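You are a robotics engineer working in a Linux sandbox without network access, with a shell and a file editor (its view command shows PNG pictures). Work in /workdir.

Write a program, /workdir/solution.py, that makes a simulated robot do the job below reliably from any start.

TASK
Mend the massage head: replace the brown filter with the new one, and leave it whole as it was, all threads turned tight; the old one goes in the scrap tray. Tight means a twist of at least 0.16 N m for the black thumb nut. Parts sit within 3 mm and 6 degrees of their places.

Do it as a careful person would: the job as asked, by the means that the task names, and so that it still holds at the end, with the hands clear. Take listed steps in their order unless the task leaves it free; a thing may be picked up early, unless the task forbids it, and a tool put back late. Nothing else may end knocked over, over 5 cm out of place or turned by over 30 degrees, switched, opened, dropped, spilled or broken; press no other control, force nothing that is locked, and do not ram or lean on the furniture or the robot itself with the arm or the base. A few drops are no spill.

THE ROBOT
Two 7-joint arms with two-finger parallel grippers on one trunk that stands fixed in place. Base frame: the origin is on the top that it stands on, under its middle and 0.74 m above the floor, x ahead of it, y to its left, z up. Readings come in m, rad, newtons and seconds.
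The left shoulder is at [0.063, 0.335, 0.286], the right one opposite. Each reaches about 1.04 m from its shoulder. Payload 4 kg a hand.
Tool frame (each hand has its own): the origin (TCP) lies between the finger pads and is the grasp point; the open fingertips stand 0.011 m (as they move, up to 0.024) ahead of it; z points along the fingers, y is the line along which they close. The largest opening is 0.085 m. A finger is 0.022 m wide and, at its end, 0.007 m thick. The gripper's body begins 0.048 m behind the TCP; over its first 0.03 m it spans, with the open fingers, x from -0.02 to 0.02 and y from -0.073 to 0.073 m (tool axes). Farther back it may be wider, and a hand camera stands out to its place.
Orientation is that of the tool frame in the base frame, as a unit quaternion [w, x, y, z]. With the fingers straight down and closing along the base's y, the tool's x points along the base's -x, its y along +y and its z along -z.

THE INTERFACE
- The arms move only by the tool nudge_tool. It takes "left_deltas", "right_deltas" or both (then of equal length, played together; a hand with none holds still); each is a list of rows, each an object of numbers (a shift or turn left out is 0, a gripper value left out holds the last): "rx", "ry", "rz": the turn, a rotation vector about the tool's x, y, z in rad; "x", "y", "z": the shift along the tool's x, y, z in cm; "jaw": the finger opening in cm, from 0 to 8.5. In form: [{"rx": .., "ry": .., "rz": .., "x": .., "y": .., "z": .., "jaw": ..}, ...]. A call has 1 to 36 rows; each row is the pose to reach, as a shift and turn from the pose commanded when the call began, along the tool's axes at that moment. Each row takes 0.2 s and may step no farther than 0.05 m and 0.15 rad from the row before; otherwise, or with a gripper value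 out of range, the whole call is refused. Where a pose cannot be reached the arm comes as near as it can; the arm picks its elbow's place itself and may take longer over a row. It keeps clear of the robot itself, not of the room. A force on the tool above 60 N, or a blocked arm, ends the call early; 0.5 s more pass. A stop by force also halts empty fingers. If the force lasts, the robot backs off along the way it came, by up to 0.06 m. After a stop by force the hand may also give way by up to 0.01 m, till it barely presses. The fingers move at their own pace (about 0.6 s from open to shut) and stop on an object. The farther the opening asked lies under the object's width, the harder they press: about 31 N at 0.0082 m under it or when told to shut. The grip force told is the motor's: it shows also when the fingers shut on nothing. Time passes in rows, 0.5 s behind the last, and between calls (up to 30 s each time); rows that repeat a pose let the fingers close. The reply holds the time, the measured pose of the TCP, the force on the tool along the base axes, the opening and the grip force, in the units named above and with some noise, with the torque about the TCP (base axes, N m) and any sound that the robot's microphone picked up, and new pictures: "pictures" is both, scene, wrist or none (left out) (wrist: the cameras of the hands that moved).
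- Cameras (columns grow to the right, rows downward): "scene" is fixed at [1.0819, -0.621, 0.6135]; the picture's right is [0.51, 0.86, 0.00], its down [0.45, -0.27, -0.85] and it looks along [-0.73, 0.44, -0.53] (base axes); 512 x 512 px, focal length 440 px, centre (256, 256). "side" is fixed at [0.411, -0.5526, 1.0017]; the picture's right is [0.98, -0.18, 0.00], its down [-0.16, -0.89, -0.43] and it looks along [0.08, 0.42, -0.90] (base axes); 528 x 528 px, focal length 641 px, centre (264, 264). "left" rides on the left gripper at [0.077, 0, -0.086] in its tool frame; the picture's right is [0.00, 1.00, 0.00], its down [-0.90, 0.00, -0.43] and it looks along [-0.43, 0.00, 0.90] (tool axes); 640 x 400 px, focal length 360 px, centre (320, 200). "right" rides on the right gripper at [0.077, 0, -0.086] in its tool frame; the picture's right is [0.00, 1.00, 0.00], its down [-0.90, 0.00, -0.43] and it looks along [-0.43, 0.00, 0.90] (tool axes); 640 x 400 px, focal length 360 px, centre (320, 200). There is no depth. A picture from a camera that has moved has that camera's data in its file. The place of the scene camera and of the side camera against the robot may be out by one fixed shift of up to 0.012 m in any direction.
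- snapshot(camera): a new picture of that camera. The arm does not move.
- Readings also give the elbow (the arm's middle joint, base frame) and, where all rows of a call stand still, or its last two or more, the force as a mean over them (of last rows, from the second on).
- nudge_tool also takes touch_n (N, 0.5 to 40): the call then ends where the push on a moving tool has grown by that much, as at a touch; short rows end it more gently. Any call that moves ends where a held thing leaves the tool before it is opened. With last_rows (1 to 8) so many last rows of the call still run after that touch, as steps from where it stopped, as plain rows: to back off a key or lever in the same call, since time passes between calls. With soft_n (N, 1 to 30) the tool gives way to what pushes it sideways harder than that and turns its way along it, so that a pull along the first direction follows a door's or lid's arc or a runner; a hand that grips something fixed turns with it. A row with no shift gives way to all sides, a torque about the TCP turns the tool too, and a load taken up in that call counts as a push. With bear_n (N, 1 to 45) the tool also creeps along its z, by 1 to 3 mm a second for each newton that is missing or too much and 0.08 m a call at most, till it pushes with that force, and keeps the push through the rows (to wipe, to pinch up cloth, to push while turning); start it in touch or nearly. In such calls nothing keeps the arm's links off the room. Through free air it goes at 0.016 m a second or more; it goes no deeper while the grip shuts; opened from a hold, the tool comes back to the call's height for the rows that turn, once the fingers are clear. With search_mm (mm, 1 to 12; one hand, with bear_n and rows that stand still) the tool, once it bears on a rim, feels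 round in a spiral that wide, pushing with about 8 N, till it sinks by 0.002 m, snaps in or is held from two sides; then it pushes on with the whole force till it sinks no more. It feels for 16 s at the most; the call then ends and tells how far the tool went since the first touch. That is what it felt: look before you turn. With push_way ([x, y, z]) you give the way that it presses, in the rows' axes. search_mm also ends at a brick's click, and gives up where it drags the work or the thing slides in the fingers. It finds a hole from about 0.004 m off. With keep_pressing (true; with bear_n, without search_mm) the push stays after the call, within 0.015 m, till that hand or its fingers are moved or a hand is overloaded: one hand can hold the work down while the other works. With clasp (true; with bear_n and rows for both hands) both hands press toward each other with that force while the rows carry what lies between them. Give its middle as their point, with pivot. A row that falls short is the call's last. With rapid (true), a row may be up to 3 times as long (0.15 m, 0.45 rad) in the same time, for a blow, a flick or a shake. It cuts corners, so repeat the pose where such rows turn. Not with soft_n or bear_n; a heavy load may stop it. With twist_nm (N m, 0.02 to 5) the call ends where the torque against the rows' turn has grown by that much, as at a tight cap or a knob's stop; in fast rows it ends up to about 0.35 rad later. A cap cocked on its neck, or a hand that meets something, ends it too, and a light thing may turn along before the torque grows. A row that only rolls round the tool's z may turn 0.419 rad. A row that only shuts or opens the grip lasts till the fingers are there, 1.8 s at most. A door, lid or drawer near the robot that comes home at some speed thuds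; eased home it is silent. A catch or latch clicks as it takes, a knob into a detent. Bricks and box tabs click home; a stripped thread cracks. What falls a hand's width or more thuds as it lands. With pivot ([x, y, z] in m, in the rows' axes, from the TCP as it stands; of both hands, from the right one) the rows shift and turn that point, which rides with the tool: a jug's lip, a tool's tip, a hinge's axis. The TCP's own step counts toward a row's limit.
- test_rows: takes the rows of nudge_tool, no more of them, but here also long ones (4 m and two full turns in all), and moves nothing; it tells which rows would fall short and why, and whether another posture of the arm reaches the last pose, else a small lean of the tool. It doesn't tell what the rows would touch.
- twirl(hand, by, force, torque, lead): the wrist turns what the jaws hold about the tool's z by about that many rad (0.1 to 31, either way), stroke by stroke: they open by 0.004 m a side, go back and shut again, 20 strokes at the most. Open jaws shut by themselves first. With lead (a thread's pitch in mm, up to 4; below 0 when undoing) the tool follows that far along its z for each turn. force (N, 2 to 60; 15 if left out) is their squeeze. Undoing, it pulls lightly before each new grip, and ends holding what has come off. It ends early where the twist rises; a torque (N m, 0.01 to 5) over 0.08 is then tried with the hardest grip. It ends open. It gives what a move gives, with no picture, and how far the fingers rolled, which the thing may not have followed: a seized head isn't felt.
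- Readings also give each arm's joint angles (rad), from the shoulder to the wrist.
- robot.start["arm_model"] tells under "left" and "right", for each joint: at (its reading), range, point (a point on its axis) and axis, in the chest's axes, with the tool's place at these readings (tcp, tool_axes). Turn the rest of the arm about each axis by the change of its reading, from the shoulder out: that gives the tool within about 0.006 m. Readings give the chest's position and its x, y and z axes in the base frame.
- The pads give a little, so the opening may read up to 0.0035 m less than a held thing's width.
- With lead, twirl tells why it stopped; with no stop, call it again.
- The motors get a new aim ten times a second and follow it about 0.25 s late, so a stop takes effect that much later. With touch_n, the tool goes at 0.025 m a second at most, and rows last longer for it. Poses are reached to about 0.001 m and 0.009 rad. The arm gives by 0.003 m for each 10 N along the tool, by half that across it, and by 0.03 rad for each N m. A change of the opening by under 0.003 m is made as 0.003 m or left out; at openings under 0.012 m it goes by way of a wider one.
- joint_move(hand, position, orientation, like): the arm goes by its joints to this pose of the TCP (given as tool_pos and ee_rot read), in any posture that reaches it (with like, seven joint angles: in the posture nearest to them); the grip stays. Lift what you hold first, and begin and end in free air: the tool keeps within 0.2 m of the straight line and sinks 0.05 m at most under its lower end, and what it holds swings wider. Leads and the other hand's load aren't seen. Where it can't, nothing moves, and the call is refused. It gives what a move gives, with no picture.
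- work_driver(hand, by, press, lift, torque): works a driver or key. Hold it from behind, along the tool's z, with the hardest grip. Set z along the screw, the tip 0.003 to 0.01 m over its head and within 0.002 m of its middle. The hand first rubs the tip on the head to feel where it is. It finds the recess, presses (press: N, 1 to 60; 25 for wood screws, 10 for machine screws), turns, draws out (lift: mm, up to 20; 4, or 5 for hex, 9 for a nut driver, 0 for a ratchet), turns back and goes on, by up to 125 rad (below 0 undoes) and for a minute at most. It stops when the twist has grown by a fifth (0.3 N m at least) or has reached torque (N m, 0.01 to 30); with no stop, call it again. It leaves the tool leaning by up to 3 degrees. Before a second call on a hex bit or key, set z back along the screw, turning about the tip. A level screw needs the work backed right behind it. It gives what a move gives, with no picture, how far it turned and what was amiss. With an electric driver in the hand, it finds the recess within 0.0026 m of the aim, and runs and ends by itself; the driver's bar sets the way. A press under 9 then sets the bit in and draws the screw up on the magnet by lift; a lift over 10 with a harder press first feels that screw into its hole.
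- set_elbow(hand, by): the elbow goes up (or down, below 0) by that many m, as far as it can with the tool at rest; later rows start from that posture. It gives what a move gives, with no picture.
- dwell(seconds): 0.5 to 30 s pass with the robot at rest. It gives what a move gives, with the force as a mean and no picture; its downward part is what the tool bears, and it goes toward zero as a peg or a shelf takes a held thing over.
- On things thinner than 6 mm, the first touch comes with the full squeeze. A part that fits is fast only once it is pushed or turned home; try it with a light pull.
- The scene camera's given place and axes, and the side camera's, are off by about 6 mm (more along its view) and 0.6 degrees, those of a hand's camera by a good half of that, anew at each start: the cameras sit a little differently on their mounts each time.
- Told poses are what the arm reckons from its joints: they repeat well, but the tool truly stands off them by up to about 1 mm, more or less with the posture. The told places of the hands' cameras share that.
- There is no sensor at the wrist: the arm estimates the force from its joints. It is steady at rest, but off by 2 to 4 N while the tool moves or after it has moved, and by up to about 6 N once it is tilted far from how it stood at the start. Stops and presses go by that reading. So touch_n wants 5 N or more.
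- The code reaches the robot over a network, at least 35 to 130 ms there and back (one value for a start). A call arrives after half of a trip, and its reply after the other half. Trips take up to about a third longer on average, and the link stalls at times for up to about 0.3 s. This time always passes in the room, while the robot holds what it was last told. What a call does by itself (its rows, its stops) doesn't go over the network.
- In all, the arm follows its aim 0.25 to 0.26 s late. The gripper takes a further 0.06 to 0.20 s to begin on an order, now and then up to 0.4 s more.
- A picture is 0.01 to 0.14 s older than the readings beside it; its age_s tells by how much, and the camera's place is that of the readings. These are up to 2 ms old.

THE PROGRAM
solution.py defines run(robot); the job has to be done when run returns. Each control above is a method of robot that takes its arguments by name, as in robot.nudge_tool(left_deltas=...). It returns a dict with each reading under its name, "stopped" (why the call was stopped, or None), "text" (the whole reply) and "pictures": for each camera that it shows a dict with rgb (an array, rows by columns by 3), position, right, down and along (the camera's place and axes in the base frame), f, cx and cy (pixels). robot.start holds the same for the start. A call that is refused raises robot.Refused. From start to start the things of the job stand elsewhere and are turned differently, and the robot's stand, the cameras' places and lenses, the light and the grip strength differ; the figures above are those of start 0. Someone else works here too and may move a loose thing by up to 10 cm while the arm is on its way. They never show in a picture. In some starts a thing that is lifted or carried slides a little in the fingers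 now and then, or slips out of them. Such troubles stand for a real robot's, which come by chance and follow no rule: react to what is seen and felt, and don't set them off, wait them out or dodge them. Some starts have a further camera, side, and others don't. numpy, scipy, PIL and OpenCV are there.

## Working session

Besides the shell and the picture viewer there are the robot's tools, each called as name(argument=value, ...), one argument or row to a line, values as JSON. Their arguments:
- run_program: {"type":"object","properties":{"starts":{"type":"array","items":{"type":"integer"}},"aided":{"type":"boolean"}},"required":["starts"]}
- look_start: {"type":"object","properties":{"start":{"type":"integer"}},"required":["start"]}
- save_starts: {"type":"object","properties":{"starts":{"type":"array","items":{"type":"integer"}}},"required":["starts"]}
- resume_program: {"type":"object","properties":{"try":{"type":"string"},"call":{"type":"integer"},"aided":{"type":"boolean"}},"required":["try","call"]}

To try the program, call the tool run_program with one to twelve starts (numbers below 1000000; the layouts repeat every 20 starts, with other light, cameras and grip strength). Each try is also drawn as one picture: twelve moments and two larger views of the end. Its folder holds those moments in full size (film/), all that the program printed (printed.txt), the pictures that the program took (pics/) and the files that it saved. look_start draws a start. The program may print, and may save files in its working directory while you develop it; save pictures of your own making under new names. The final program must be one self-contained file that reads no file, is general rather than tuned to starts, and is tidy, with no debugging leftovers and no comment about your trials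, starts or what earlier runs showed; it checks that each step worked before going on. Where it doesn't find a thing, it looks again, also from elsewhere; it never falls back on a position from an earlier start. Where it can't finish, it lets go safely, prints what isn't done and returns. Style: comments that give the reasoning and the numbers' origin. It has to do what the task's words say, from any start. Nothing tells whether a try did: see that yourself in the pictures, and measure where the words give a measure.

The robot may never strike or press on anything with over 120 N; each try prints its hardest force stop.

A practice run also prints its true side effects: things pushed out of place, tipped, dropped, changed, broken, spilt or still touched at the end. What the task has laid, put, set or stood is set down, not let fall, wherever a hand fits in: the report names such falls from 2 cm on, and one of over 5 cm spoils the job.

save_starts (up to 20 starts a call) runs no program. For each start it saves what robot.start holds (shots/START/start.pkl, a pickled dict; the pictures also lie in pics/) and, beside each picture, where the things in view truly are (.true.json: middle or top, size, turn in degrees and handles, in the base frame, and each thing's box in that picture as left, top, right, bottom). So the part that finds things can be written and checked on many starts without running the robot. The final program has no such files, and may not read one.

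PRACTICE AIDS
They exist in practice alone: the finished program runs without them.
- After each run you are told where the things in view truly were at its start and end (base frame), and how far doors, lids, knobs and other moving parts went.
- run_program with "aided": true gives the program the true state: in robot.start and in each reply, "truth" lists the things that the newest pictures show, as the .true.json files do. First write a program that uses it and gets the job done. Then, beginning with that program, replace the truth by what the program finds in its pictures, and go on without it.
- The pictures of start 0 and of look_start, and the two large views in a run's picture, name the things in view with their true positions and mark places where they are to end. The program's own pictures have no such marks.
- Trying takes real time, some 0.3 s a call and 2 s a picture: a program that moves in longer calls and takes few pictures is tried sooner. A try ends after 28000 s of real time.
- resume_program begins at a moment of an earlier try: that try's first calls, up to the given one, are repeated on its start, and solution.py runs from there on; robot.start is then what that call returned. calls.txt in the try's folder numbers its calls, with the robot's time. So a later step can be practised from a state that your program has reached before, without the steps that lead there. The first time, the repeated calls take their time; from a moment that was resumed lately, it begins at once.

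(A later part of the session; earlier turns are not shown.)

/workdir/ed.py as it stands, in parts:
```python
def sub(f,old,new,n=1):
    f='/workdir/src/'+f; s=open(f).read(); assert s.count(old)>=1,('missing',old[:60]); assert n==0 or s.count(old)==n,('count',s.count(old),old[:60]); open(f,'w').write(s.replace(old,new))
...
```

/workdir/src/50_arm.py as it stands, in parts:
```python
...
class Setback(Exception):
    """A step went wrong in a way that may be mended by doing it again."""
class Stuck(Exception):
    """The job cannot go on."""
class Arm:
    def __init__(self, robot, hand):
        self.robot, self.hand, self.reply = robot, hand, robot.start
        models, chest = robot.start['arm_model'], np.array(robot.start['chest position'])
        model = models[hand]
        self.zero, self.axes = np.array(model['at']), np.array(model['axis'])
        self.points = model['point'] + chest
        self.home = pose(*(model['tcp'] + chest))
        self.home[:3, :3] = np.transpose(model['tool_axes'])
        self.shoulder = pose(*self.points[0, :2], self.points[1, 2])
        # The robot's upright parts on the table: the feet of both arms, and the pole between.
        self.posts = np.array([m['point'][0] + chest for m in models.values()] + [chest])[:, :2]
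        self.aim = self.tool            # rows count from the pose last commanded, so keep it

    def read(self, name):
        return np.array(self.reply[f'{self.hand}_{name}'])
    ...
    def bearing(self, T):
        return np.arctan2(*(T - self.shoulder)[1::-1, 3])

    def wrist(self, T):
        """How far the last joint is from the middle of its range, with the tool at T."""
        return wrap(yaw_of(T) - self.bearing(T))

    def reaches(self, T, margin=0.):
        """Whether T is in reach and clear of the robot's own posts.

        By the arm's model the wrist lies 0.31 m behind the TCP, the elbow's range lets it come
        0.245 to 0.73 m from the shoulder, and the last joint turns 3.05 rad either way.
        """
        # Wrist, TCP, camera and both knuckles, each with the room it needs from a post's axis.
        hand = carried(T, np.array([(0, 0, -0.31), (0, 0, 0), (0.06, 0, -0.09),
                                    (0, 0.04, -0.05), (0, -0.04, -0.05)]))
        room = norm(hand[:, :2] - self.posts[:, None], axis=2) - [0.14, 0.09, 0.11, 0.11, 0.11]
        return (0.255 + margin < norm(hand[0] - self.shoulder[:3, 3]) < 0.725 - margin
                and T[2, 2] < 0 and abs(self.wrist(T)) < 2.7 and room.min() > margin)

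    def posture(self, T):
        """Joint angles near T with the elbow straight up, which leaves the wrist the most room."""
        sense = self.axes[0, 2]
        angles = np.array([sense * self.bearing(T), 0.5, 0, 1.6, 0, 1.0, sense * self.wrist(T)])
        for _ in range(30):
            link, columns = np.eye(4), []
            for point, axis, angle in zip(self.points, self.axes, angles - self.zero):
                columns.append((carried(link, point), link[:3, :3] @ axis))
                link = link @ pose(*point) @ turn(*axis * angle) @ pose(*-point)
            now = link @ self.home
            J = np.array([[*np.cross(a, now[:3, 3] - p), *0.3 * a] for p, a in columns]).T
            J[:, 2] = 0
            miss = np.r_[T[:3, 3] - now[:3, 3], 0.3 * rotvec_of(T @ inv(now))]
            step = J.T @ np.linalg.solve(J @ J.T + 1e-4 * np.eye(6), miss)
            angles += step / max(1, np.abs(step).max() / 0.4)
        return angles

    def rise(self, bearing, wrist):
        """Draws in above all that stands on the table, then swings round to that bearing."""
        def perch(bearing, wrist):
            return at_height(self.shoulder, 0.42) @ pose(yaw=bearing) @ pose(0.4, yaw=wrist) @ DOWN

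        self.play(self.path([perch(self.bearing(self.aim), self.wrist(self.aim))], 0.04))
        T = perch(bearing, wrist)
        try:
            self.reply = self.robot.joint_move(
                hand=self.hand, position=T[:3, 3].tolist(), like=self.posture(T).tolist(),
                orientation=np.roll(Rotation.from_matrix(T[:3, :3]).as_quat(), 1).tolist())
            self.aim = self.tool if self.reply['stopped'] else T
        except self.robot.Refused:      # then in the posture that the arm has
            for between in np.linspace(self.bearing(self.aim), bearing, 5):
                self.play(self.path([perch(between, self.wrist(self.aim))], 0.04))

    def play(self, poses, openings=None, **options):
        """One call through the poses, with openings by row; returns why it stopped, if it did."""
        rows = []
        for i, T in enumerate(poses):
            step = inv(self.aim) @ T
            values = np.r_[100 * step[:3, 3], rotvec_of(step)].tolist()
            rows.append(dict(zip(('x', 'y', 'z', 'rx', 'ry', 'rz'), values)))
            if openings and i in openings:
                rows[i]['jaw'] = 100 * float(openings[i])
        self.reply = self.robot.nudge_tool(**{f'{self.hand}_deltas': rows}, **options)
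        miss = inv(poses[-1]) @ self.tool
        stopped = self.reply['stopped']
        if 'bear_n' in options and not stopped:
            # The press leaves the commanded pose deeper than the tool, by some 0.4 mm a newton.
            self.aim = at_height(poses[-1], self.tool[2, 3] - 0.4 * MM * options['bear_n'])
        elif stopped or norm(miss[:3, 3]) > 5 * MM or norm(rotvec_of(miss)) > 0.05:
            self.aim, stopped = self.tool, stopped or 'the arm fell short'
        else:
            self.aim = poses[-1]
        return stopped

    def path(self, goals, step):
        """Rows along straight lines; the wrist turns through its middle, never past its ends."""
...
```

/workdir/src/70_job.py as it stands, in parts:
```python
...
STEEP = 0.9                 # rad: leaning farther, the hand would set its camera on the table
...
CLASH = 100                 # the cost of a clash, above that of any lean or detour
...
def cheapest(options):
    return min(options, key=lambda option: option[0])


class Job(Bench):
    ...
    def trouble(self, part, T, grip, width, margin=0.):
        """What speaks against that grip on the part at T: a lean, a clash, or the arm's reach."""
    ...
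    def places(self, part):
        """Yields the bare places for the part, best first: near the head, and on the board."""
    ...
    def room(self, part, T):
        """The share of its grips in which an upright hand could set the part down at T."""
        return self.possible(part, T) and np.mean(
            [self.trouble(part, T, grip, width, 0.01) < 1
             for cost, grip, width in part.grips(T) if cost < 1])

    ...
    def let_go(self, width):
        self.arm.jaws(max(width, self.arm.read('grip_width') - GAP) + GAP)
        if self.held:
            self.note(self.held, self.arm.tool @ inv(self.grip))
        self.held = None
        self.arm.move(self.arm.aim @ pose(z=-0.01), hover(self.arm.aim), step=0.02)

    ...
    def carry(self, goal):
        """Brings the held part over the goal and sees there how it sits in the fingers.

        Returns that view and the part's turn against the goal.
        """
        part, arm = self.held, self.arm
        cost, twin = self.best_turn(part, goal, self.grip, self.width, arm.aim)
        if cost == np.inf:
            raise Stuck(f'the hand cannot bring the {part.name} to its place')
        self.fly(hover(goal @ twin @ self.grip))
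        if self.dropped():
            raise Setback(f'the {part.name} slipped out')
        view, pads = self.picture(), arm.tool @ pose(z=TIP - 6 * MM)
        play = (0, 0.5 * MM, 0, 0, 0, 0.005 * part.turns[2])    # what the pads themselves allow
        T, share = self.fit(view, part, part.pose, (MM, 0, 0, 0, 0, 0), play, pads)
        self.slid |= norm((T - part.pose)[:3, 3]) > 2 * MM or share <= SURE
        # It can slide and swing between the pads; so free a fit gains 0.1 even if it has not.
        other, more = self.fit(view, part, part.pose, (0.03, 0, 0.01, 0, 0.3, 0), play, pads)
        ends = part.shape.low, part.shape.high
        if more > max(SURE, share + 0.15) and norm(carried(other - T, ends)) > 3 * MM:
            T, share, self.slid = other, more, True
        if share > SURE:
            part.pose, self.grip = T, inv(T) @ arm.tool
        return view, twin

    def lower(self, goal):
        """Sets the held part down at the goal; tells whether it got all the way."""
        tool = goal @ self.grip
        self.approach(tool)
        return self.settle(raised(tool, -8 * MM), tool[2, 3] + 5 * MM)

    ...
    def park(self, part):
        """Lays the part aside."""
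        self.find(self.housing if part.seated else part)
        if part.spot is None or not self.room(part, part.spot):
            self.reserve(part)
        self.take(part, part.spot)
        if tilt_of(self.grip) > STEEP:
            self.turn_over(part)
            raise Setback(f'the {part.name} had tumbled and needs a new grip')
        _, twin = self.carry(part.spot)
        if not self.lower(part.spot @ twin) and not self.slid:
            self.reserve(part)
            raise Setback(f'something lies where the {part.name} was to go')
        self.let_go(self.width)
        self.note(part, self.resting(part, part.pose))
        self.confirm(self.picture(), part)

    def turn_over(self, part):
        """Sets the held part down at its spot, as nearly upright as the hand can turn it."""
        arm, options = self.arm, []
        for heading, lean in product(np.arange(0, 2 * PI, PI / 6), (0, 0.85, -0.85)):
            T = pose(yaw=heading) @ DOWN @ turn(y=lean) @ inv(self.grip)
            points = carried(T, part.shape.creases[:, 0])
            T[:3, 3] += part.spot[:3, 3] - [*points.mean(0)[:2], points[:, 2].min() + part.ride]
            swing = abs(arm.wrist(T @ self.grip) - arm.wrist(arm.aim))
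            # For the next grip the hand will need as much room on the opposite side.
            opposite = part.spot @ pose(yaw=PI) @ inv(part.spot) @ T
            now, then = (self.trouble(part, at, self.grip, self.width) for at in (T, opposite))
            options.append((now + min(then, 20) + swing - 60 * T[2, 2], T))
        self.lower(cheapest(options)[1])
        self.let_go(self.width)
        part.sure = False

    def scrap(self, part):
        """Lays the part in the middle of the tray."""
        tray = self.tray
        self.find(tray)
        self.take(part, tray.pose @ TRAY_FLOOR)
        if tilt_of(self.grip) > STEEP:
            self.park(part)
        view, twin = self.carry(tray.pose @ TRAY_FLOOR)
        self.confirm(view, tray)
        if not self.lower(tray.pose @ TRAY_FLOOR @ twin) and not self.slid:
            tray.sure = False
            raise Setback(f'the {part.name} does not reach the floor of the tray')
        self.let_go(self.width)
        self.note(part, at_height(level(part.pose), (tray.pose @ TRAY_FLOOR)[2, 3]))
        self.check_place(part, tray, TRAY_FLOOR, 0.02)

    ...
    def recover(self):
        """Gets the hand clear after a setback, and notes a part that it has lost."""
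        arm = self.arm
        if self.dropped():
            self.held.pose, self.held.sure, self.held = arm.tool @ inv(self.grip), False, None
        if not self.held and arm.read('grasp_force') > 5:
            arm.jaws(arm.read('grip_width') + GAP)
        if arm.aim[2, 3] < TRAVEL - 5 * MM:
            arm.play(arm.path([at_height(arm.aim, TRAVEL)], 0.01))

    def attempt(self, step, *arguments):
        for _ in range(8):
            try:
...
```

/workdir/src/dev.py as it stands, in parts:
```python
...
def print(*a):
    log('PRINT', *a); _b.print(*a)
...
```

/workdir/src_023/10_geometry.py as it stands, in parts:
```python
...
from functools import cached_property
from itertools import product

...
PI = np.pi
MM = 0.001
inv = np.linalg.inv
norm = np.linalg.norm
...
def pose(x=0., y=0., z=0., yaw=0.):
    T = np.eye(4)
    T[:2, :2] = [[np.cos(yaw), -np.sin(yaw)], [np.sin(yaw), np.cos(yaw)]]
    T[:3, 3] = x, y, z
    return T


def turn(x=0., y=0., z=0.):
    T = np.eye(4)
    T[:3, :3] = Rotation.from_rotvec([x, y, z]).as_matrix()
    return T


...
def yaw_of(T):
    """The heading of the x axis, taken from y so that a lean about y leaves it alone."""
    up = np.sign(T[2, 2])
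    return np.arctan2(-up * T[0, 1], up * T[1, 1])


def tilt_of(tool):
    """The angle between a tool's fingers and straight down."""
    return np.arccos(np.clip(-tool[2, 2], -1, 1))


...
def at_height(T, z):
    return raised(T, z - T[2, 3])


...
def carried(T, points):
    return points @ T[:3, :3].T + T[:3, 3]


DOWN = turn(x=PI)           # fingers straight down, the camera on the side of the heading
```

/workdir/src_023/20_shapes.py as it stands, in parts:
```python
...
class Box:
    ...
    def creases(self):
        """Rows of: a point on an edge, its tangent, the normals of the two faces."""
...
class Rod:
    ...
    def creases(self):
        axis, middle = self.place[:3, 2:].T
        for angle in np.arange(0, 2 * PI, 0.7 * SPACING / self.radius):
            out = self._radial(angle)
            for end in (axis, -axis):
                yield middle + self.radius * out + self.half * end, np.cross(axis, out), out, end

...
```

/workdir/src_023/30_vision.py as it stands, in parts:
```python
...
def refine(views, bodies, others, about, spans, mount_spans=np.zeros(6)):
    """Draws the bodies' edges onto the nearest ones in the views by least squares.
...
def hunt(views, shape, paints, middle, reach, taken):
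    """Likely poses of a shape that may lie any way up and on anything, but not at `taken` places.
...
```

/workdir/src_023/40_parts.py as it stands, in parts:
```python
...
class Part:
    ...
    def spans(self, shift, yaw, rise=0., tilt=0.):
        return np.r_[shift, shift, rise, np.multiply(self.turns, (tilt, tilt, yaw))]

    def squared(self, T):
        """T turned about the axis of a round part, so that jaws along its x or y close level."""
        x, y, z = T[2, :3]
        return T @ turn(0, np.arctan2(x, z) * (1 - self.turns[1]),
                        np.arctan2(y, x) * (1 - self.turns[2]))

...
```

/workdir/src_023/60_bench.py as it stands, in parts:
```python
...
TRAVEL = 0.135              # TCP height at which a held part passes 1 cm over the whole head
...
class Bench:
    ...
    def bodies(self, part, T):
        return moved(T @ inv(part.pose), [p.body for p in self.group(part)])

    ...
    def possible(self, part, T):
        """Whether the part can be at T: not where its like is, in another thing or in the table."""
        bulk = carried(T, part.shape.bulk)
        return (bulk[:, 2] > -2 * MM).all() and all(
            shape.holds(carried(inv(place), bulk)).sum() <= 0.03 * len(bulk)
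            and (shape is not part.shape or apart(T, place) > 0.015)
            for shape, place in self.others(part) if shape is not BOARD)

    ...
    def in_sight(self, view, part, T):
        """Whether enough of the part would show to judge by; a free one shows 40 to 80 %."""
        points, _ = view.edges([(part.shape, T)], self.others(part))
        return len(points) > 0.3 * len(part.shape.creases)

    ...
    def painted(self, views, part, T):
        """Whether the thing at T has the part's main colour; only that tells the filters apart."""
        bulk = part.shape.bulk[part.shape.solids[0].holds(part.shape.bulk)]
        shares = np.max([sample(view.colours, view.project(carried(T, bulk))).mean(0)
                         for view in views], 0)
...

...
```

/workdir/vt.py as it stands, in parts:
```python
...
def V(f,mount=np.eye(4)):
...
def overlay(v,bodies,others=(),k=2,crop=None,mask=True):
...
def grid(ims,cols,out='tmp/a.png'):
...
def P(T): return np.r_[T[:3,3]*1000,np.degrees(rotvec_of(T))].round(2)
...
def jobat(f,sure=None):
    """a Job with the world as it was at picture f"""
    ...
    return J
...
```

```bash
cd /workdir && f(){ awk -v a=$2 -v b=$3 '/^[0-9]+ /{n=$1} n>=a&&n<=b' runs/$1/log.txt | grep -v "snap\|FIT\|^>> \(rec\|det\|exa\|low\|uns\|park\|take\)\|^<< \(rec\|det\)" | grep -v "^      T [^b]\|T brown" | sed -E 's/ Mz [-0-9.]+//; s/stopped in row [0-9]+ \(\w+ hand\): the force.*/touch/; s/ F \[[^]]*\]//; s/,//g; s/ [0-9.]+ nudge//; s/left hand out of reach approached as far as the arm can: //; s/      T black thumb nut/  T/' | cut -c1-150; }; f 031_start89 138 151;  f 031_start92 381 390; grep -A400 "^384 " runs/031_start92/log.txt | grep "<< \(det\|exa\)" | cut -c1-70
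```

```text
138 10 p [0.3179 -0.0974 0.1346] w 0.0268 30.3 J [0.76 1.08 0.09 0.96 -0.58 1.8 -0.59]
  T (0.309 -0.097 0.115) -163.0 1
<< slid False
140 3 p [0.3177 -0.0975 0.1346] w 0.0268 29.8 J [0.76 1.08 0.09 0.96 -0.58 1.8 -0.59]
141 36 6 p [0.2808 -0.0976 0.0997] w 0.0268 29.7 J [0.8 1.07 0.08 1.13 -0.58 1.65 -0.55] touch
  T (0.272 -0.097 0.08) -163.0 1
142 25 6 p [0.2808 -0.0975 0.0997] w 0.0268 29.9 J [0.8 1.07 0.08 1.13 -0.58 1.65 -0.55] touch
<< lower False
>> reserve thumb nut
<< spot [221.1 -40.6   8.   88.9   0. ]
PRINT Setback: something lies where the thumb nut was to go.
143 4 p [0.282 -0.0972 0.1343] w 0.0268 30.1 J [0.79 1.02 0.07 1.11 -0.58 1.7 -0.58]
  T (0.273 -0.097 0.114) -163.0 1
>> carry
144 7 p [0.3403 -0.042 0.134] w 0.0268 29.7 J [0.67 1.04 0.09 1.06 -0.51 1.78 -0.49]
  T (0.331 -0.042 0.114) -163.0 1
<< slid False
146 3 p [0.3403 -0.042 0.1339] w 0.0268 29.9 J [0.67 1.04 0.09 1.06 -0.52 1.79 -0.49]
  T (0.331 -0.042 0.114) -163.0 2
147 36 6 p [0.3122 -0.0419 0.1077] w 0.0268 30.0 J [0.69 1.03 0.08 1.19 -0.52 1.67 -0.46] touch
  T (0.303 -0.042 0.088) -163.0 1
148 29 6 p [0.3118 -0.0417 0.1076] w 0.0268 29.7 J [0.69 1.03 0.08 1.19 -0.52 1.67 -0.46] touch
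<< lower False
>> reserve thumb nut
<< spot [200.2 -92.3   8.   88.9   0. ]
PRINT Setback: something lies where the thumb nut was to go.
149 3 p [0.3125 -0.0417 0.1349] w 0.0268 30.1 J [0.69 0.99 0.08 1.18 -0.52 1.71 -0.48]
  T (0.304 -0.042 0.115) -163.0 0
>> carry
150 21 p [0.1803 -0.1081 0.1352] w 0.0268 30.1 J [1.41 1.15 0.02 0.79 0.17 2.02 0.24] row 13 (row 13: the arm would meet the other arm; short by 0.005
  T (0.181 -0.099 0.115) 105.0 0
PRINT Setback: the arm fell short.
>> carry
151 10 p [0.1805 -0.1077 0.1347] w 0.0268 30.0 J [1.41 1.16 0.02 0.79 0.17 2.02 0.24] row 2 (row 2: the arm would meet the other arm; short by 0.012 m
  T (0.181 -0.099 0.115) 105.0 1
PRINT Setback: the arm fell short.
>> carry
381 4 p [0.3378 -0.1558 0.1346] w 0.0269 44.0 J [0.24 0.34 -0.4 2.13 0.21 0.7 0.75]
  T (0.338 -0.157 0.115) -152.0 0
>> carry
382 4 p [0.3462 -0.2051 0.1344] w 0.0343 0.0 J [0.1 0.31 -0.37 2.18 0.17 0.68 0.86]
  T (0.291 -0.111 0.013) -136.0 84
383 3 p [0.346 -0.2049 0.1341] w 0.0343 0.0 J [0.1 0.31 -0.37 2.18 0.17 0.68 0.85]
  T (0.295 -0.105 0.013) -141.0 90
PRINT injected drop thumb nut [ 82.  -30.5  96.7 -56.    0.3]
384 1 p [0.346 -0.2048 0.1341] w 0.0 35.3 J [0.1 0.31 -0.37 2.18 0.17 0.68 0.85]
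PRINT Setback: injected.
385 1 p [0.346 -0.2049 0.1341] w 0.0121 0.0 J [0.1 0.31 -0.37 2.18 0.17 0.68 0.85]
>> screw_on thumb nut
>> seat thumb nut
386 5 p [0.3435 -0.1555 0.2211] w 0.0848 0.0 J [0.14 0.2 -0.47 1.97 0.1 1.0 0.95]
388 5 p [0.2942 -0.0994 0.1347] w 0.0848 0.1 J [0.41 0.35 -0.46 2.13 0.23 0.71 0.55]
390 14 p [0.2978 -0.1027 0.1341] w 0.0848 0.1 J [0.7 0.31 -0.06 2.14 0.02 0.68 -0.81]
<< detect [ 295. -102.    0.   -0.    0.]
<< examine False [ 345.9 -204.3  104.7  112.1    0.3] 1.0
<< examine False [ 345.9 -204.3  104.7  112.1    0.3] 1.0
<< detect
<< detect
<< detect
<< detect
<< examine False [ 345.9 -204.3  104.7  112.1    0.3] 1.0
<< examine False [ 345.9 -204.3  104.7  112.1    0.3] 1.0
<< examine False [ 345.9 -204.3  104.7  112.1    0.3] 1.0
<< examine False [ 345.9 -204.3  104.7  112.1    0.3] 1.0
<< examine False [ 345.9 -204.3  104.7  112.1    0.3] 1.0
<< examine False [ 345.9 -204.3  104.7  112.1    0.3] 1.0
```

```bash
cd /workdir && cat > tmp/e.py <<'E'
from ed import *
sub('10_geometry.py','from itertools import product','from itertools import islice, product')
sub('70_job.py','''        if cost == np.inf:
            raise Stuck(f'the hand cannot bring the {part.name} to its place')
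''','''        if cost == np.inf or cost > CLASH and tilt_of(self.grip) > 0.1:
            self.turn_over(part)
            raise Setback(f'the {part.name} needs another grip')
''')
sub('70_job.py','''        if tilt_of(self.grip) > STEEP:
            self.turn_over(part)
            raise Setback(f'the {part.name} had tumbled and needs a new grip')
''','')
sub('70_job.py','''        if tilt_of(self.grip) > STEEP:
            self.park(part)
''','')
span('70_job.py','    def turn_over(self, part):','    def scrap(','''    def turn_over(self, part):
        """Sets the held part down as nearly upright as the hand can turn it, where that has room."""
        arm, best = self.arm, (np.inf,)
        lean = np.clip(np.arctan2(self.grip[2, 0], -self.grip[2, 2]), -0.95 * STEEP, 0.95 * STEEP)
        for spot in islice(self.places(part), 0, None, 25):
            for twin in part.twins:
                T = (pose(yaw=yaw_of(spot @ twin) + yaw_of(self.grip)) @ DOWN @ turn(y=lean)
                     @ inv(self.grip))
                points = carried(T, part.shape.creases[:, 0])
                T[:3, 3] += spot[:3, 3] - [*points.mean(0)[:2], points[:, 2].min() + part.ride]
                swing = abs(arm.wrist(T @ self.grip) - arm.wrist(arm.aim))
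                # For the next grip the hand will need as much room on the opposite side.
                opposite = spot @ pose(yaw=PI) @ inv(spot) @ T
                now, then = (self.trouble(part, at, self.grip, self.width, 0.02)
                             for at in (T, opposite))
                best = cheapest([best, (now + min(then, CLASH / 2) + swing, T)])
            if best[0] < CLASH / 2:
                break
        if best[0] == np.inf:
            raise Stuck(f'there is no room to turn the {part.name} over')
        self.lower(best[1])
        self.let_go(self.width)
        part.sure = False

''')
sub('50_arm.py','''        By the arm's model the wrist lies 0.31 m behind the TCP, the elbow's range lets it come
        0.245 to 0.73 m from the shoulder, and the last joint turns 3.05 rad either way.
''','''        By the arm's model the upper arm is 0.42 m long, forearm and hand 0.31 m each. The elbow's
        range keeps the wrist 0.245 m from the shoulder; the wrist bends 2.04 rad and turns 3.05.
''')
span('50_arm.py','        return (0.255 + margin','    def posture','''        line = hand[0] - self.shoulder[:3, 3]
        span = norm(line)
        if not 0.255 + margin < span < 0.725 - margin:
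            return False
        # With the elbow up, the forearm dips below that line by the law of cosines.
        dip = np.arccos((span ** 2 + 0.31 ** 2 - 0.42 ** 2) / (2 * 0.31 * span))
        forearm = pose(yaw=np.arctan2(*line[1::-1])) @ turn(y=dip - np.arcsin(line[2] / span))
        return (forearm[:3, 0] @ T[:3, 2] > np.cos(1.85) and T[2, 2] < 0
                and abs(self.wrist(T)) < 2.7 and room.min() > margin)

''')
sub('50_arm.py','''        self.aim = self.tool            # rows count from the pose last commanded, so keep it
''','''        self.aim = self.tool            # rows count from the pose last commanded, so keep it
        self.cramped = False            # whether it has fallen short in its present posture
''')
sub('50_arm.py','''            self.aim, stopped = self.tool, stopped or 'the arm fell short'
''','''            self.cramped |= not stopped
            self.aim, stopped = self.tool, stopped or 'the arm fell short'
''')
sub('50_arm.py','''                self.play(self.path([perch(between, self.wrist(self.aim))], 0.04))
''','''                self.play(self.path([perch(between, self.wrist(self.aim))], 0.04))
        self.cramped = False
''')
sub('70_job.py','''            arm.play(arm.path([at_height(arm.aim, TRAVEL)], 0.01))
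''','''            arm.play(arm.path([at_height(arm.aim, TRAVEL)], 0.01))
        if arm.cramped:
            arm.rise(arm.bearing(self.board.pose), 0.)
''')
E
./py tmp/e.py; grep -A60 "^388 " runs/031_start92/log.txt | grep "<< rec" | head -3; cat > tmp/h.py <<'E'
from vt import *
r='031_start92'; fs=[f'runs/{r}/c{n:03d}.pkl' for n in(389,391,393)]
J=jobat(fs[0]); vs=[V(f,J.mount) for f in fs]; p=J.nuts[1]; mid=pose(.295,-.102,0)
others=J.others(p)
taken = [carried(T, shape.middle) for shape, T in others if shape is p.shape]
for T in hunt(vs,p.shape,p.paints,mid,.02,taken):
    m,s,_=refine(vs,J.bodies(p,T),others,T,p.spans(4*MM,.1,4*MM,.1)); T=p.squared(m@T)
    print(P(T),round(s,2),J.possible(p,T),[J.in_sight(v,p,T) for v in vs],J.painted(vs,p,T)); last=T
grid([overlay(v,[(p.shape,last)],others,k=3,crop=(last,50)) for v in vs],3)
E
./py tmp/h.py
```

```text
<< recognise 0 [ 295. -102.    0.   -0.    0.]
<< recognise 0 [ 295. -102.    0.   -0.    0.]
<< recognise 0 [ 345.9 -204.3   38.   112.1    0. ]
[ 301.41 -112.2    12.68  -39.77  -82.4   -40.48] 0.82 True [True, True, True] False
[ 301.49 -112.12   12.72  -39.45  -82.59  -40.1 ] 0.83 True [True, True, True] False
[ 301.41 -112.18   12.69  -39.68  -82.38  -40.42] 0.82 True [True, True, True] False
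[ 301.41 -112.2    12.69  -39.87  -82.48  -40.51] 0.83 True [True, True, True] False
[ 301.43 -112.17   12.69  -39.78  -82.69  -40.29] 0.82 True [True, True, True] False
[ 301.39 -112.22   12.65  -39.84  -82.44  -40.51] 0.83 True [True, True, True] False
```

View /workdir/tmp/a.png

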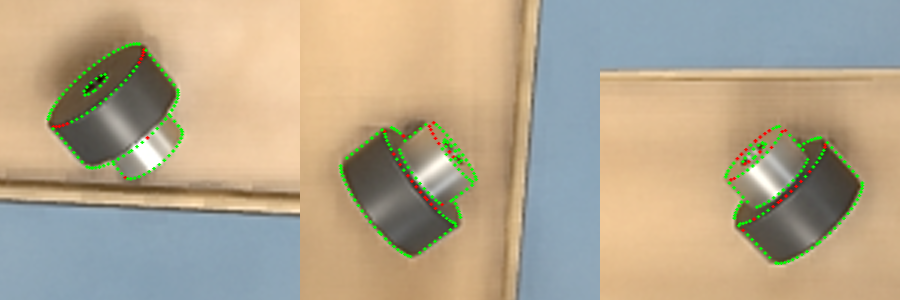

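```bash
cd /workdir && wc -l src/*.py && cat src/10_geometry.py src/20_shapes.py
```

```text
   73 src/10_geometry.py
  122 src/20_shapes.py
  288 src/30_vision.py
   91 src/40_parts.py
  153 src/50_arm.py
  278 src/60_bench.py
  522 src/70_job.py
   96 src/aided.py
   73 src/aided2.py
  116 src/arm0.py
   22 src/cyc.py
   77 src/dev.py
   29 src/inject.py
 1940 total
from contextlib import suppress
from dataclasses import dataclass
from functools import cached_property
from itertools import islice, product

import cv2
import numpy as np
from scipy.spatial.transform import Rotation

PI = np.pi
MM = 0.001
inv = np.linalg.inv
norm = np.linalg.norm


# ---------------------------------------------------------------------------------------------
# Poses: 4 x 4 matrices in the base frame, in metres.

def pose(x=0., y=0., z=0., yaw=0.):
    T = np.eye(4)
    T[:2, :2] = [[np.cos(yaw), -np.sin(yaw)], [np.sin(yaw), np.cos(yaw)]]
    T[:3, 3] = x, y, z
    return T


def turn(x=0., y=0., z=0.):
    T = np.eye(4)
    T[:3, :3] = Rotation.from_rotvec([x, y, z]).as_matrix()
    return T


def wrap(angle, period=2 * PI):
    return (angle + period / 2) % period - period / 2


def yaw_of(T):
    """The heading of the x axis, taken from y so that a lean about y leaves it alone."""
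    up = np.sign(T[2, 2])
    return np.arctan2(-up * T[0, 1], up * T[1, 1])


def tilt_of(tool):
    """The angle between a tool's fingers and straight down."""
    return np.arccos(np.clip(-tool[2, 2], -1, 1))


def rotvec_of(T):
    return Rotation.from_matrix(T[:3, :3]).as_rotvec()


def raised(T, by):
    return pose(z=by) @ T


def at_height(T, z):
    return raised(T, z - T[2, 3])


def level(T):
    return pose(*T[:3, 3], yaw_of(T))


def apart(A, B):
    """The distance of two poses as seen from above."""
    return norm(A[:2, 3] - B[:2, 3])


def carried(T, points):
    return points @ T[:3, :3].T + T[:3, 3]


DOWN = turn(x=PI)           # fingers straight down, the camera on the side of the heading


# ---------------------------------------------------------------------------------------------
# The parts as boxes and rods. Sizes are given in mm, as measured in rectified pictures.

SPACING = 2 * MM            # between sample points on an edge: about 5 px in a close view
OVERCUT = 1e-6              # so that rounding leaves no skin over a cut that ends flush


class Box:
    def __init__(self, length, width, bottom, top, x=0, y=0, cut=False):
        self.middle = np.array([x, y, (bottom + top) / 2]) * MM
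        self.half = np.array([length, width, top - bottom]) / 2 * MM + OVERCUT * cut
        self.cut = cut

    def holds(self, points):
        return (np.abs(points - self.middle) < self.half).all(-1)

    def creases(self):
        """Rows of: a point on an edge, its tangent, the normals of the two faces."""
        for k in range(3):
            along, a, b = np.roll(np.eye(3), -k, 0)
            count = int(2 * self.half[k] / SPACING)
            for u, v in ((a, b), (a, -b), (-a, b), (-a, -b)):
                for s in (2 * np.arange(count) + 1) / max(count, 1) - 1:
                    yield self.middle + self.half * (u + v + s * along), along, u, v

    def limbs(self, eye):
        return ()


class Rod:
    """A cylinder from `start` to `end` along z or, if level, along y at that height.

    Rounded ends show their edge `blunt` inside the mantle.
    """

    def __init__(self, diameter, start, end, x=0, level=None, blunt=0, cut=False):
        middle = (start + end) / 2 * MM
        self.place = (pose(x * MM, 0, middle) if level is None
                      else pose(x * MM, middle, level * MM) @ turn(x=PI / 2))
        self.mantle, self.radius = diameter / 2 * MM, (diameter / 2 - blunt) * MM
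        self.half, self.cut = (end - start) / 2 * MM + OVERCUT * cut, cut

    def holds(self, points):
        x, y, z = np.moveaxis(carried(inv(self.place), points), -1, 0)
        return (np.abs(z) < self.half) & (x * x + y * y < self.radius ** 2)

    def _radial(self, angle):
        return self.place[:3, :2] @ [np.cos(angle), np.sin(angle)]

    def creases(self):
        axis, middle = self.place[:3, 2:].T
        for angle in np.arange(0, 2 * PI, 0.7 * SPACING / self.radius):
            out = self._radial(angle)
            for end in (axis, -axis):
                yield middle + self.radius * out + self.half * end, np.cross(axis, out), out, end

    def limbs(self, eye):
        """Like creases, for the two lines along which the mantle turns away from the eye."""
        axis, middle = self.place[:3, 2:].T
        x, y, _ = carried(inv(self.place), eye)
        if self.cut or np.hypot(x, y) <= self.mantle:
            return
        for side in (1, -1):
            out = self._radial(np.arctan2(y, x) + side * np.arccos(self.mantle / np.hypot(x, y)))
            for s in np.arange(SPACING / 2 - self.half, self.half, 0.7 * SPACING):
                yield middle + self.mantle * out + s * axis, axis, out, out


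class Shape:
    """Solids added or cut away in their order."""

    def __init__(self, *solids):
        self.solids = solids
        rows = np.array([row for solid in solids for row in solid.creases()])
        # Of four probes round a true edge one or three lie in the material; two mean a flat face.
        probes = [self.holds(rows[:, 0] + 0.2 * MM * (a * rows[:, 2] + b * rows[:, 3]))
                  for a in (1, -1) for b in (1, -1)]
        self.creases = rows[np.sum(probes, 0) % 2 == 1]
        self.low, self.high = self.creases[:, 0].min(0), self.creases[:, 0].max(0)
        self.middle = (self.low + self.high) / 2
        # Points in the material, 1.5 mm inside its bounds so that mere contact is no overlap.
        cloud = self.middle + (self.high - self.low - 3 * MM) * np.random.default_rng(0).uniform(
            -0.5, 0.5, (2000, 3))
        self.bulk = cloud[self.holds(cloud)]

    def holds(self, points):
        inside = np.zeros(points.shape[:-1], bool)
        for solid in self.solids:
            inside[solid.holds(points)] = not solid.cut
        return inside

    def hides(self, rays):
        """Which rays (rows of points) pass through the material."""
        near = ((rays > self.low) & (rays < self.high)).all(-1)
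        near[near] = self.holds(rays[near])
        return near.any(-1)

    def edges(self, eye):
        limbs = np.reshape([row for solid in self.solids for row in solid.limbs(eye)], (-1, 4, 3))
        rows = np.concatenate([self.creases, limbs])
        return rows[:, 0], rows[:, 1]


# Each origin lies in the middle of the underside, the roller's on its axle.
BOARD = Shape(Box(519, 219, 7.5, 8))                                # its blue top
HOUSING = Shape(
    Box(163, 90, 0, 52), Box(116, 74, 8, 52, cut=True),
    *(Box(9.5, 8, 42.5, 52, x, y, cut=True) for x in (-24, 24) for y in (-41, 41)),  # axle slots
    Box(81.4, 53, 8, 15), Box(75.4, 47, 8, 15, cut=True),           # rim round the filter
    *(Rod(5.8, 52, 69.4, x) for x in (-70, 70)))                    # studs
FRAME = Shape(
    Box(164, 90, 0, 5), Box(116.4, 74.4, 0, 5, cut=True),
    *(Box(79, 7.5, 5, 17.5, y=y) for y in (-41, 41)),               # rails
    *(Rod(8, 0, 5, x, cut=True) for x in (-70, 70)))
NUT = Shape(Rod(25.6, 8, 20), Rod(16, 0, 8), Rod(6.4, 0, 20, cut=True))
ROLLER = Shape(Rod(28, -34.3, 34.3, level=0, blunt=0.7),
               Rod(7.7, 34.3, 44.2, level=0), Rod(7.7, -44.2, -34.3, level=0))
FILTER = Shape(Box(72, 43.7, 0, 7.1), Box(11.7, 27.3, 7.1, 21.6))
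# Of the mirroring tray only the rim and the floor show dependable edges.
TRAY = Shape(Box(107, 83, 22, 23.5), Box(104.5, 79.5, 22, 23.5, cut=True), Box(96.5, 71, 3, 4))
```

```bash
cd /workdir && cat src/30_vision.py
```

```text
# ---------------------------------------------------------------------------------------------
# Pictures, and fitting the shapes to their edges.

TIP = 23.5 * MM             # the fingertips ahead of the TCP at openings up to 4 cm
FAINT = 0.02                # gradient of the faintest edge that counts, ten times the grain's
RAY = np.r_[0.7, 1.5, np.arange(2.5, 110, 2.5)] * MM    # steps thinner than the thinnest wall

PLAIN, GROUND, BLUE, BROWN, GREEN, BLACK = range(6)


class View:
    """A picture with its camera's pose; `mount` corrects the pose that the robot tells."""

    def __init__(self, picture, mount=np.eye(4)):
        self.rgb = np.asarray(picture['rgb'], np.float32)
        self.f = picture['f']
        self.centre = np.array([picture['cx'], picture['cy']]) - 0.5
        self.told = pose(*picture['position'])
        axes = np.transpose([picture[name] for name in ('right', 'down', 'along')])
        self.told[:3, :3] = Rotation.from_matrix(axes).as_matrix()
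        self.camera = self.told @ mount
        self.clear = np.pad(np.ones(np.subtract(self.rgb.shape[:2], 8), np.float32), 4)
        # The square root gives edges on the black nuts as much weight as those on bright metal.
        self.tone = cv2.GaussianBlur(np.sqrt(self.rgb / 255), (0, 0), 0.7)
        gy, gx = np.gradient(self.tone, axis=(0, 1))
        xx, yy, xy = (gx * gx).sum(2), (gy * gy).sum(2), (gx * gy).sum(2)
        # Cosine and sine of twice the gradient's direction, fading out where there is no edge.
        self.grain = np.dstack([xx - yy, 2 * xy]) / (xx + yy + FAINT ** 2)[..., None]
        # Log(red / blue) is -0.3 on the board, 0.15 on grey and green and 0.65 on the wood, and
        # the rollers' surplus of green is 0.2; the limits lie midway, beyond any colour cast.
        red, green, blue = np.moveaxis(2 * np.log(self.tone + 0.01), 2, 0)
        cold, warm = red - blue < -0.08, red - blue > 0.45
        plain = ~cold & ~warm
        self.colours = np.float32(np.dstack(
            [plain, ~plain, cold, warm, plain & (green - (red + blue) / 2 > 0.11),
             plain * np.clip(2 * (np.median(green) - green), 0, 1)]))

    def mask_fingers(self, tool, opening):
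        """Blanks out each finger: its pad, and the links that spread to the gripper's body."""
        tool = tool @ pose(z=-0.0125 * (opening / 0.085) ** 3)     # open fingers draw back
        inner = opening / 2 / MM
        pad = [(11.5, inner + y, z) for y in (-0.5, 9) for z in (24, -15)]
        link = [(7.5, inner + 13, 13), (7.5, inner + 4, 13), (14, inner + 3, -25),
                (14, inner + 19, -15), (14, inner + 19, -25)]
        lever = [(20, inner + 3, -16), (20, inner + 18, -16), (20, 6, -60), (20, 22, -60)]
        outer = [(15, inner + 19, -19), (15, inner + 32, -19), (15, 73, -50), (15, 22, -60)]
        for side in (1, -1):
            for corners in (pad, link, lever, outer):
                points = np.array([(s * x, side * y, z) for x, y, z in corners for s in (1, -1)])
                outline = self.project(carried(tool, points * MM)).astype(np.int32)
                cv2.fillConvexPoly(self.clear, cv2.convexHull(outline), 0)

    def project(self, points, camera=None):
        local = carried(inv(self.camera if camera is None else camera), points)
        return self.centre + self.f * local[..., :2] / np.maximum(local[..., 2:], 0.01)

    def edges(self, bodies, others):
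        """The points on the bodies' edges that this view can see, and their normals in it."""
        eye = self.camera[:3, 3]
        found = [(T, *shape.edges(carried(inv(T), eye))) for shape, T in bodies]
        points = np.concatenate([carried(T, p) for T, p, _ in found])
        tangents = np.concatenate([t @ T[:3, :3].T for T, _, t in found])
        toward = (eye - points) / norm(eye - points, axis=1, keepdims=True)
        # An edge that points at the eye shrinks to a dot and has no direction.
        seen = (sample(self.clear, self.project(points)) > 0.99) & (
            np.abs((toward * tangents).sum(1)) < 0.94)
        for shape, T in [*bodies, *others]:
            rays = points[seen, None] + toward[seen, None] * RAY[:, None]
            seen[seen] = ~shape.hides(carried(inv(T), rays))
        points, tangents = points[seen], tangents[seen]
        du, dv = (self.project(points + 0.1 * MM * tangents) - self.project(points)).T
        return points, np.c_[-dv, du] / np.hypot(du, dv)[:, None]

    def alignment(self, pixels, normals):
        """From 1 where the picture has a clear edge with that normal to -1 where one crosses."""
        nx, ny = normals.T
        return (sample(self.grain, pixels) * np.c_[nx * nx - ny * ny, 2 * nx * ny]).sum(-1)

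    @cached_property
    def gaps(self):
        """For eight directions, how far each pixel is from an edge that runs that way."""
        edge = cv2.Canny(np.uint8(255 * self.tone), 30, 50, L2gradient=True) * self.clear > 0
        way = np.arctan2(self.grain[..., 1], self.grain[..., 0]) / 2 + PI / 2
        return np.array([cv2.distanceTransform(
            np.uint8(~edge | (np.abs(wrap(way - k * PI / 8, PI)) > PI / 9)), cv2.DIST_L2, 3)
            for k in range(8)])

    def match(self, pixels, normals, reach):
        """How far along each normal the likeliest edge lies (px); NaN where there is none."""
        steps = np.arange(-reach - 1, reach + 1.1, 0.5)
        line = pixels[:, None] + normals[:, None] * steps[:, None]
        aside = normals[:, None, ::-1] * [1, -1]
        profile = np.mean([sample(self.tone, line + k * aside) for k in (-1.5, 0, 1.5)], 0)
        slope = norm(profile[:, 2:] - profile[:, :-2], axis=2)
        before, here, after = slope[:, :-2], slope[:, 1:-1], slope[:, 2:]
        peak = (here > before) & (here >= after) & (here > FAINT)
        where = steps[2:-2] + 0.25 * (after - before) / np.maximum(2 * here - before - after, 1e-6)
        best = np.argmax(peak * np.sqrt(here) * np.exp(-(steps[2:-2] / reach) ** 2), 1)
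        return np.where(peak.any(1), where[np.arange(len(best)), best], np.nan)


def sample(image, pixels):
    grid = pixels.astype(np.float32).reshape(len(pixels), -1, 2)
    values = cv2.remap(image, grid, None, cv2.INTER_LINEAR)
    return values.reshape(pixels.shape[:-1] + image.shape[2:])


def plan(views, middle, reach, cell):
    """The colours that any view shows on a level square round `middle`; rows run along its x."""
    ticks = cell * np.arange(-round(reach / cell), round(reach / cell) + 1)
    points = carried(middle, np.stack(np.meshgrid(ticks, ticks, [0], indexing='ij'), -1)[:, :, 0])
    return points, np.max([sample(view.colours * view.clear[..., None], view.project(points))
                           for view in views], 0)


def lookalikes(views, pattern, middle, reach):
    """Up to four level poses round `middle` that match a colour pattern, best first.

    The pattern lists rectangles (colour, length, width in mm), each inside the one before. The
    worst filled of them gives the score, which is halved if the first colour goes on outside.
    """
    first, length, width = pattern[0]
    cell = max(2.5, length / 50)
    points, colours = plan(views, middle, reach, cell * MM)
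    layers = [(first, length + 8 * cell, width + 8 * cell), *pattern]
    half = int(np.hypot(length, width) / 2 / cell) + 6
    x, y = np.mgrid[-half:half + 1, -half:half + 1] * cell
    yaws, scores, found = np.arange(0, PI, PI / 36), [], []
    for cos, sin in zip(np.cos(yaws), np.sin(yaws)):
        areas = [(np.abs(cos * x + sin * y) < a / 2) & (np.abs(cos * y - sin * x) < b / 2)
                 for _, a, b in layers]
        rings = [area & ~hole for area, hole in zip(areas, areas[1:] + [np.False_])]
        outside, *filled = [cv2.filter2D(colours[..., layer[0]], -1, ring / ring.sum())
                            for layer, ring in zip(layers, rings)]
        scores.append(np.min(filled, 0) * (1 - outside / 2))
    scores = np.array(scores)
    while scores.max() > 0.25 and len(found) < 4:
        k, i, j = np.unravel_index(scores.argmax(), scores.shape)
        found.append(pose(*points[i, j], yaws[k] + yaw_of(middle)))
        scores[:, norm(points - points[i, j], axis=2) < 0.7 * width * MM] = 0
    return found


def moved(motion, bodies):
    return [(shape, motion @ T) for shape, T in bodies]


def motion_of(p):
    return pose(*p[:3]) @ turn(*p[3:])


def sweep(view, bodies, others, about, spans):
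    """Tries a grid of motions and returns the one that lays the most edges along the picture's.

    `spans` bounds three shifts and three turns along the axes of the pose `about`. The grid is
    so fine that an edge moves about 2 px from one try to the next.
    """
    step = 2 * norm(view.camera[:3, 3] - about[:3, 3]) / view.f
    lever = max(norm(T[:3, 3] - about[:3, 3]) + 0.7 * norm(shape.high) for shape, T in bodies)
    ticks = [size * np.arange(-round(span / size), round(span / size) + 1)
             for span, size in zip(spans, [step] * 3 + [1.5 * step / lever] * 3)]
    shifts, turns = (np.stack(np.meshgrid(*t), -1).reshape(-1, 3) for t in (ticks[:3], ticks[3:]))
    shifts = shifts @ about[:3, :3].T
    best, best_score = np.eye(4), 0
    for angles in turns:
        motion = about @ turn(*angles) @ inv(about)
        points, normals = view.edges(moved(motion, bodies), others)
        if len(points) < 10:
            continue
        thin = slice(None, None, len(points) // 300 + 1)
        points, normals = points[thin], normals[thin]
        scores = view.alignment(view.project(points + shifts[:, None]), normals).mean(1)
        if scores.max() > best_score:
            best, best_score = pose(*shifts[scores.argmax()]) @ motion, scores.max()
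    return best


def refine(views, bodies, others, about, spans, mount_spans=np.zeros(6)):
    """Draws the bodies' edges onto the nearest ones in the views by least squares.

    Returns the bodies' motion, the share of their edges that then lie on one in
    the pictures, and a correction of the camera's mount if `mount_spans` sets that free.
    """
    scale = np.r_[spans, mount_spans]
    free = np.flatnonzero(scale)

    def unpack(x):
        p = np.zeros(12)
        p[free] = x * scale[free]
        return about @ motion_of(p[:6]) @ inv(about), motion_of(p[6:])

    def pixels(x):
        motion, mount = unpack(x)
        return [view.project(carried(motion, points), view.camera @ mount)
                for view, points, _ in seen]

    def across(x):
        return np.concatenate([(at * normals).sum(1) for at, (*_, normals) in zip(pixels(x), seen)])

    def misses(x, reach):
        return np.concatenate([view.match(at, normals, reach)
                               for at, (view, _, normals) in zip(pixels(x), seen)])

    seen = [(view, *view.edges(bodies, others)) for view in views]
    seen = [entry for entry in seen if len(entry[1]) >= 10]
    if not seen:
        return np.eye(4), 0., np.eye(4)
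    x = np.zeros(len(free))
    for reach in (5, 3, 2, 2):
        goal = across(x) + misses(x, reach)
        found = np.isfinite(goal)
        J = np.transpose([(across(x + 1e-3 * e) - across(x))[found] for e in np.eye(len(x))]) / 1e-3
        for _ in range(4):
            error = (goal - across(x))[found]
            # Neighbouring points err together, so all of them count as 50 that are good to
            # 0.3 px, against the spans as standard deviations. Far misses count ever less.
            weighted = J.T * 50 / len(goal) / 0.3 ** 2 / (1 + (4 * error / reach) ** 2)
            x += np.linalg.solve(weighted @ J + np.eye(len(x)), weighted @ error - x)
    # Edges are rounded and parts have play, by up to 1 mm: more than a pixel from close by.
    slack = max(1, MM * views[0].f / norm(views[0].camera[:3, 3] - about[:3, 3]))
    aligned = np.concatenate([view.alignment(at, normals)
                              for at, (view, _, normals) in zip(pixels(x), seen)])
    motion, mount = unpack(x)
    return motion, np.mean((np.abs(misses(x, 3)) < slack) & (aligned > 0.3)), mount


def hunt(views, shape, paints, middle, reach, taken):
    """Likely poses of a shape that may lie any way up and on anything, but not at `taken` places.

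    Random poses round `middle` climb toward a better likeness in ever smaller steps, while the
    worse ones drop out. `paints` are the colours of the shape's first solids.
    """
    rng = np.random.default_rng(len(views))
    # Its outline as seen from 300 sides, so that no ray needs to be followed later on.
    sides = Rotation.random(300, rng).apply([0, 0, 1])
    outlines = []
    for side in sides:
        points, tangents = shape.edges(shape.middle + 0.2 * side)
        seen = np.flatnonzero(~shape.hides(points[:, None] + side * RAY[:, None]))
        seen = seen[np.linspace(0, len(seen) - 1, 48).astype(int)]
        outlines.append(np.r_[points[seen], points[seen] + MM * tangents[seen]])
    dabs = [(point, paint) for solid, paint in zip(shape.solids, paints)
            for point in shape.bulk[solid.holds(shape.bulk)][:12]]
    points, colours = map(np.array, zip(*dabs))
    outlines = np.float32([np.r_[outline, points] for outline in outlines] - shape.middle)

    def likeness(places, turns, blur):
        total = -sum(norm(places - place, axis=1) < 0.02 for place in taken)
        for view in views:
            axes = view.camera[:3, :3].T @ turns
            local = carried(inv(view.camera), places)[:, None]
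            points = outlines[np.argmin((local @ axes)[:, 0] @ sides.T, 1)]
            points = points @ np.float32(axes.swapaxes(1, 2)) + np.float32(local)
            u, v = (view.centre[k] + view.f * points[..., k] / points[..., 2] for k in (0, 1))
            way = np.arctan2(v[:, 48:96] - v[:, :48], u[:, 48:96] - u[:, :48])
            v, u = (np.clip(w + 0.5, 0, size - 1).astype(int)
                    for w, size in zip((v, u), view.clear.shape))
            gap = view.gaps[np.rint(way / PI * 8).astype(int) % 8, v[:, :48], u[:, :48]]
            near = 1 / (1 + (gap * local[..., 2] / view.f / blur) ** 2)
            # Where the view is blocked, nothing speaks for or against.
            clear = view.clear[v, u] > 0
            total = total + np.where(clear[:, :48], near, 0.3).mean(1) + 0.5 * np.where(
                clear[:, 96:], view.colours[v[:, 96:], u[:, 96:], colours], 0.5).mean(1)
        return total

    count = 30000
    places = np.c_[rng.normal(middle[:2, 3], reach / 2, (count, 2)), rng.uniform(0, 0.1, count)]
    tilts = rng.normal(size=(count, 3)) * [1, 1, 0] * rng.choice([0.1, 0.4, 2], (count, 1))
    turns = (Rotation.from_rotvec(tilts)
             * Rotation.from_rotvec(rng.uniform(0, 2 * PI, (count, 1)) * [0, 0, 1])).as_matrix()
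    lever = norm(shape.high - shape.middle)
    for count, step in ((2000, 8 * MM), (700, 5 * MM), (300, 3 * MM), (150, 2 * MM), (80, MM)):
        scores = likeness(places, turns, step)
        best = np.argsort(-scores)[:count]
        places, turns, scores = places[best], turns[best], scores[best]
        for _ in range(30):
            shifts, angles = rng.normal(0, step / 2, (2, count, 3))
            tried = places + shifts, Rotation.from_rotvec(2 * angles / lever).as_matrix() @ turns
            new = likeness(*tried, step)
            up = new > scores
            places[up], turns[up], scores[up] = tried[0][up], tried[1][up], new[up]
    for k in np.argsort(-scores)[:6]:
        T = pose(*places[k])
        T[:3, :3] = turns[k]
        yield T @ pose(*-shape.middle)
```

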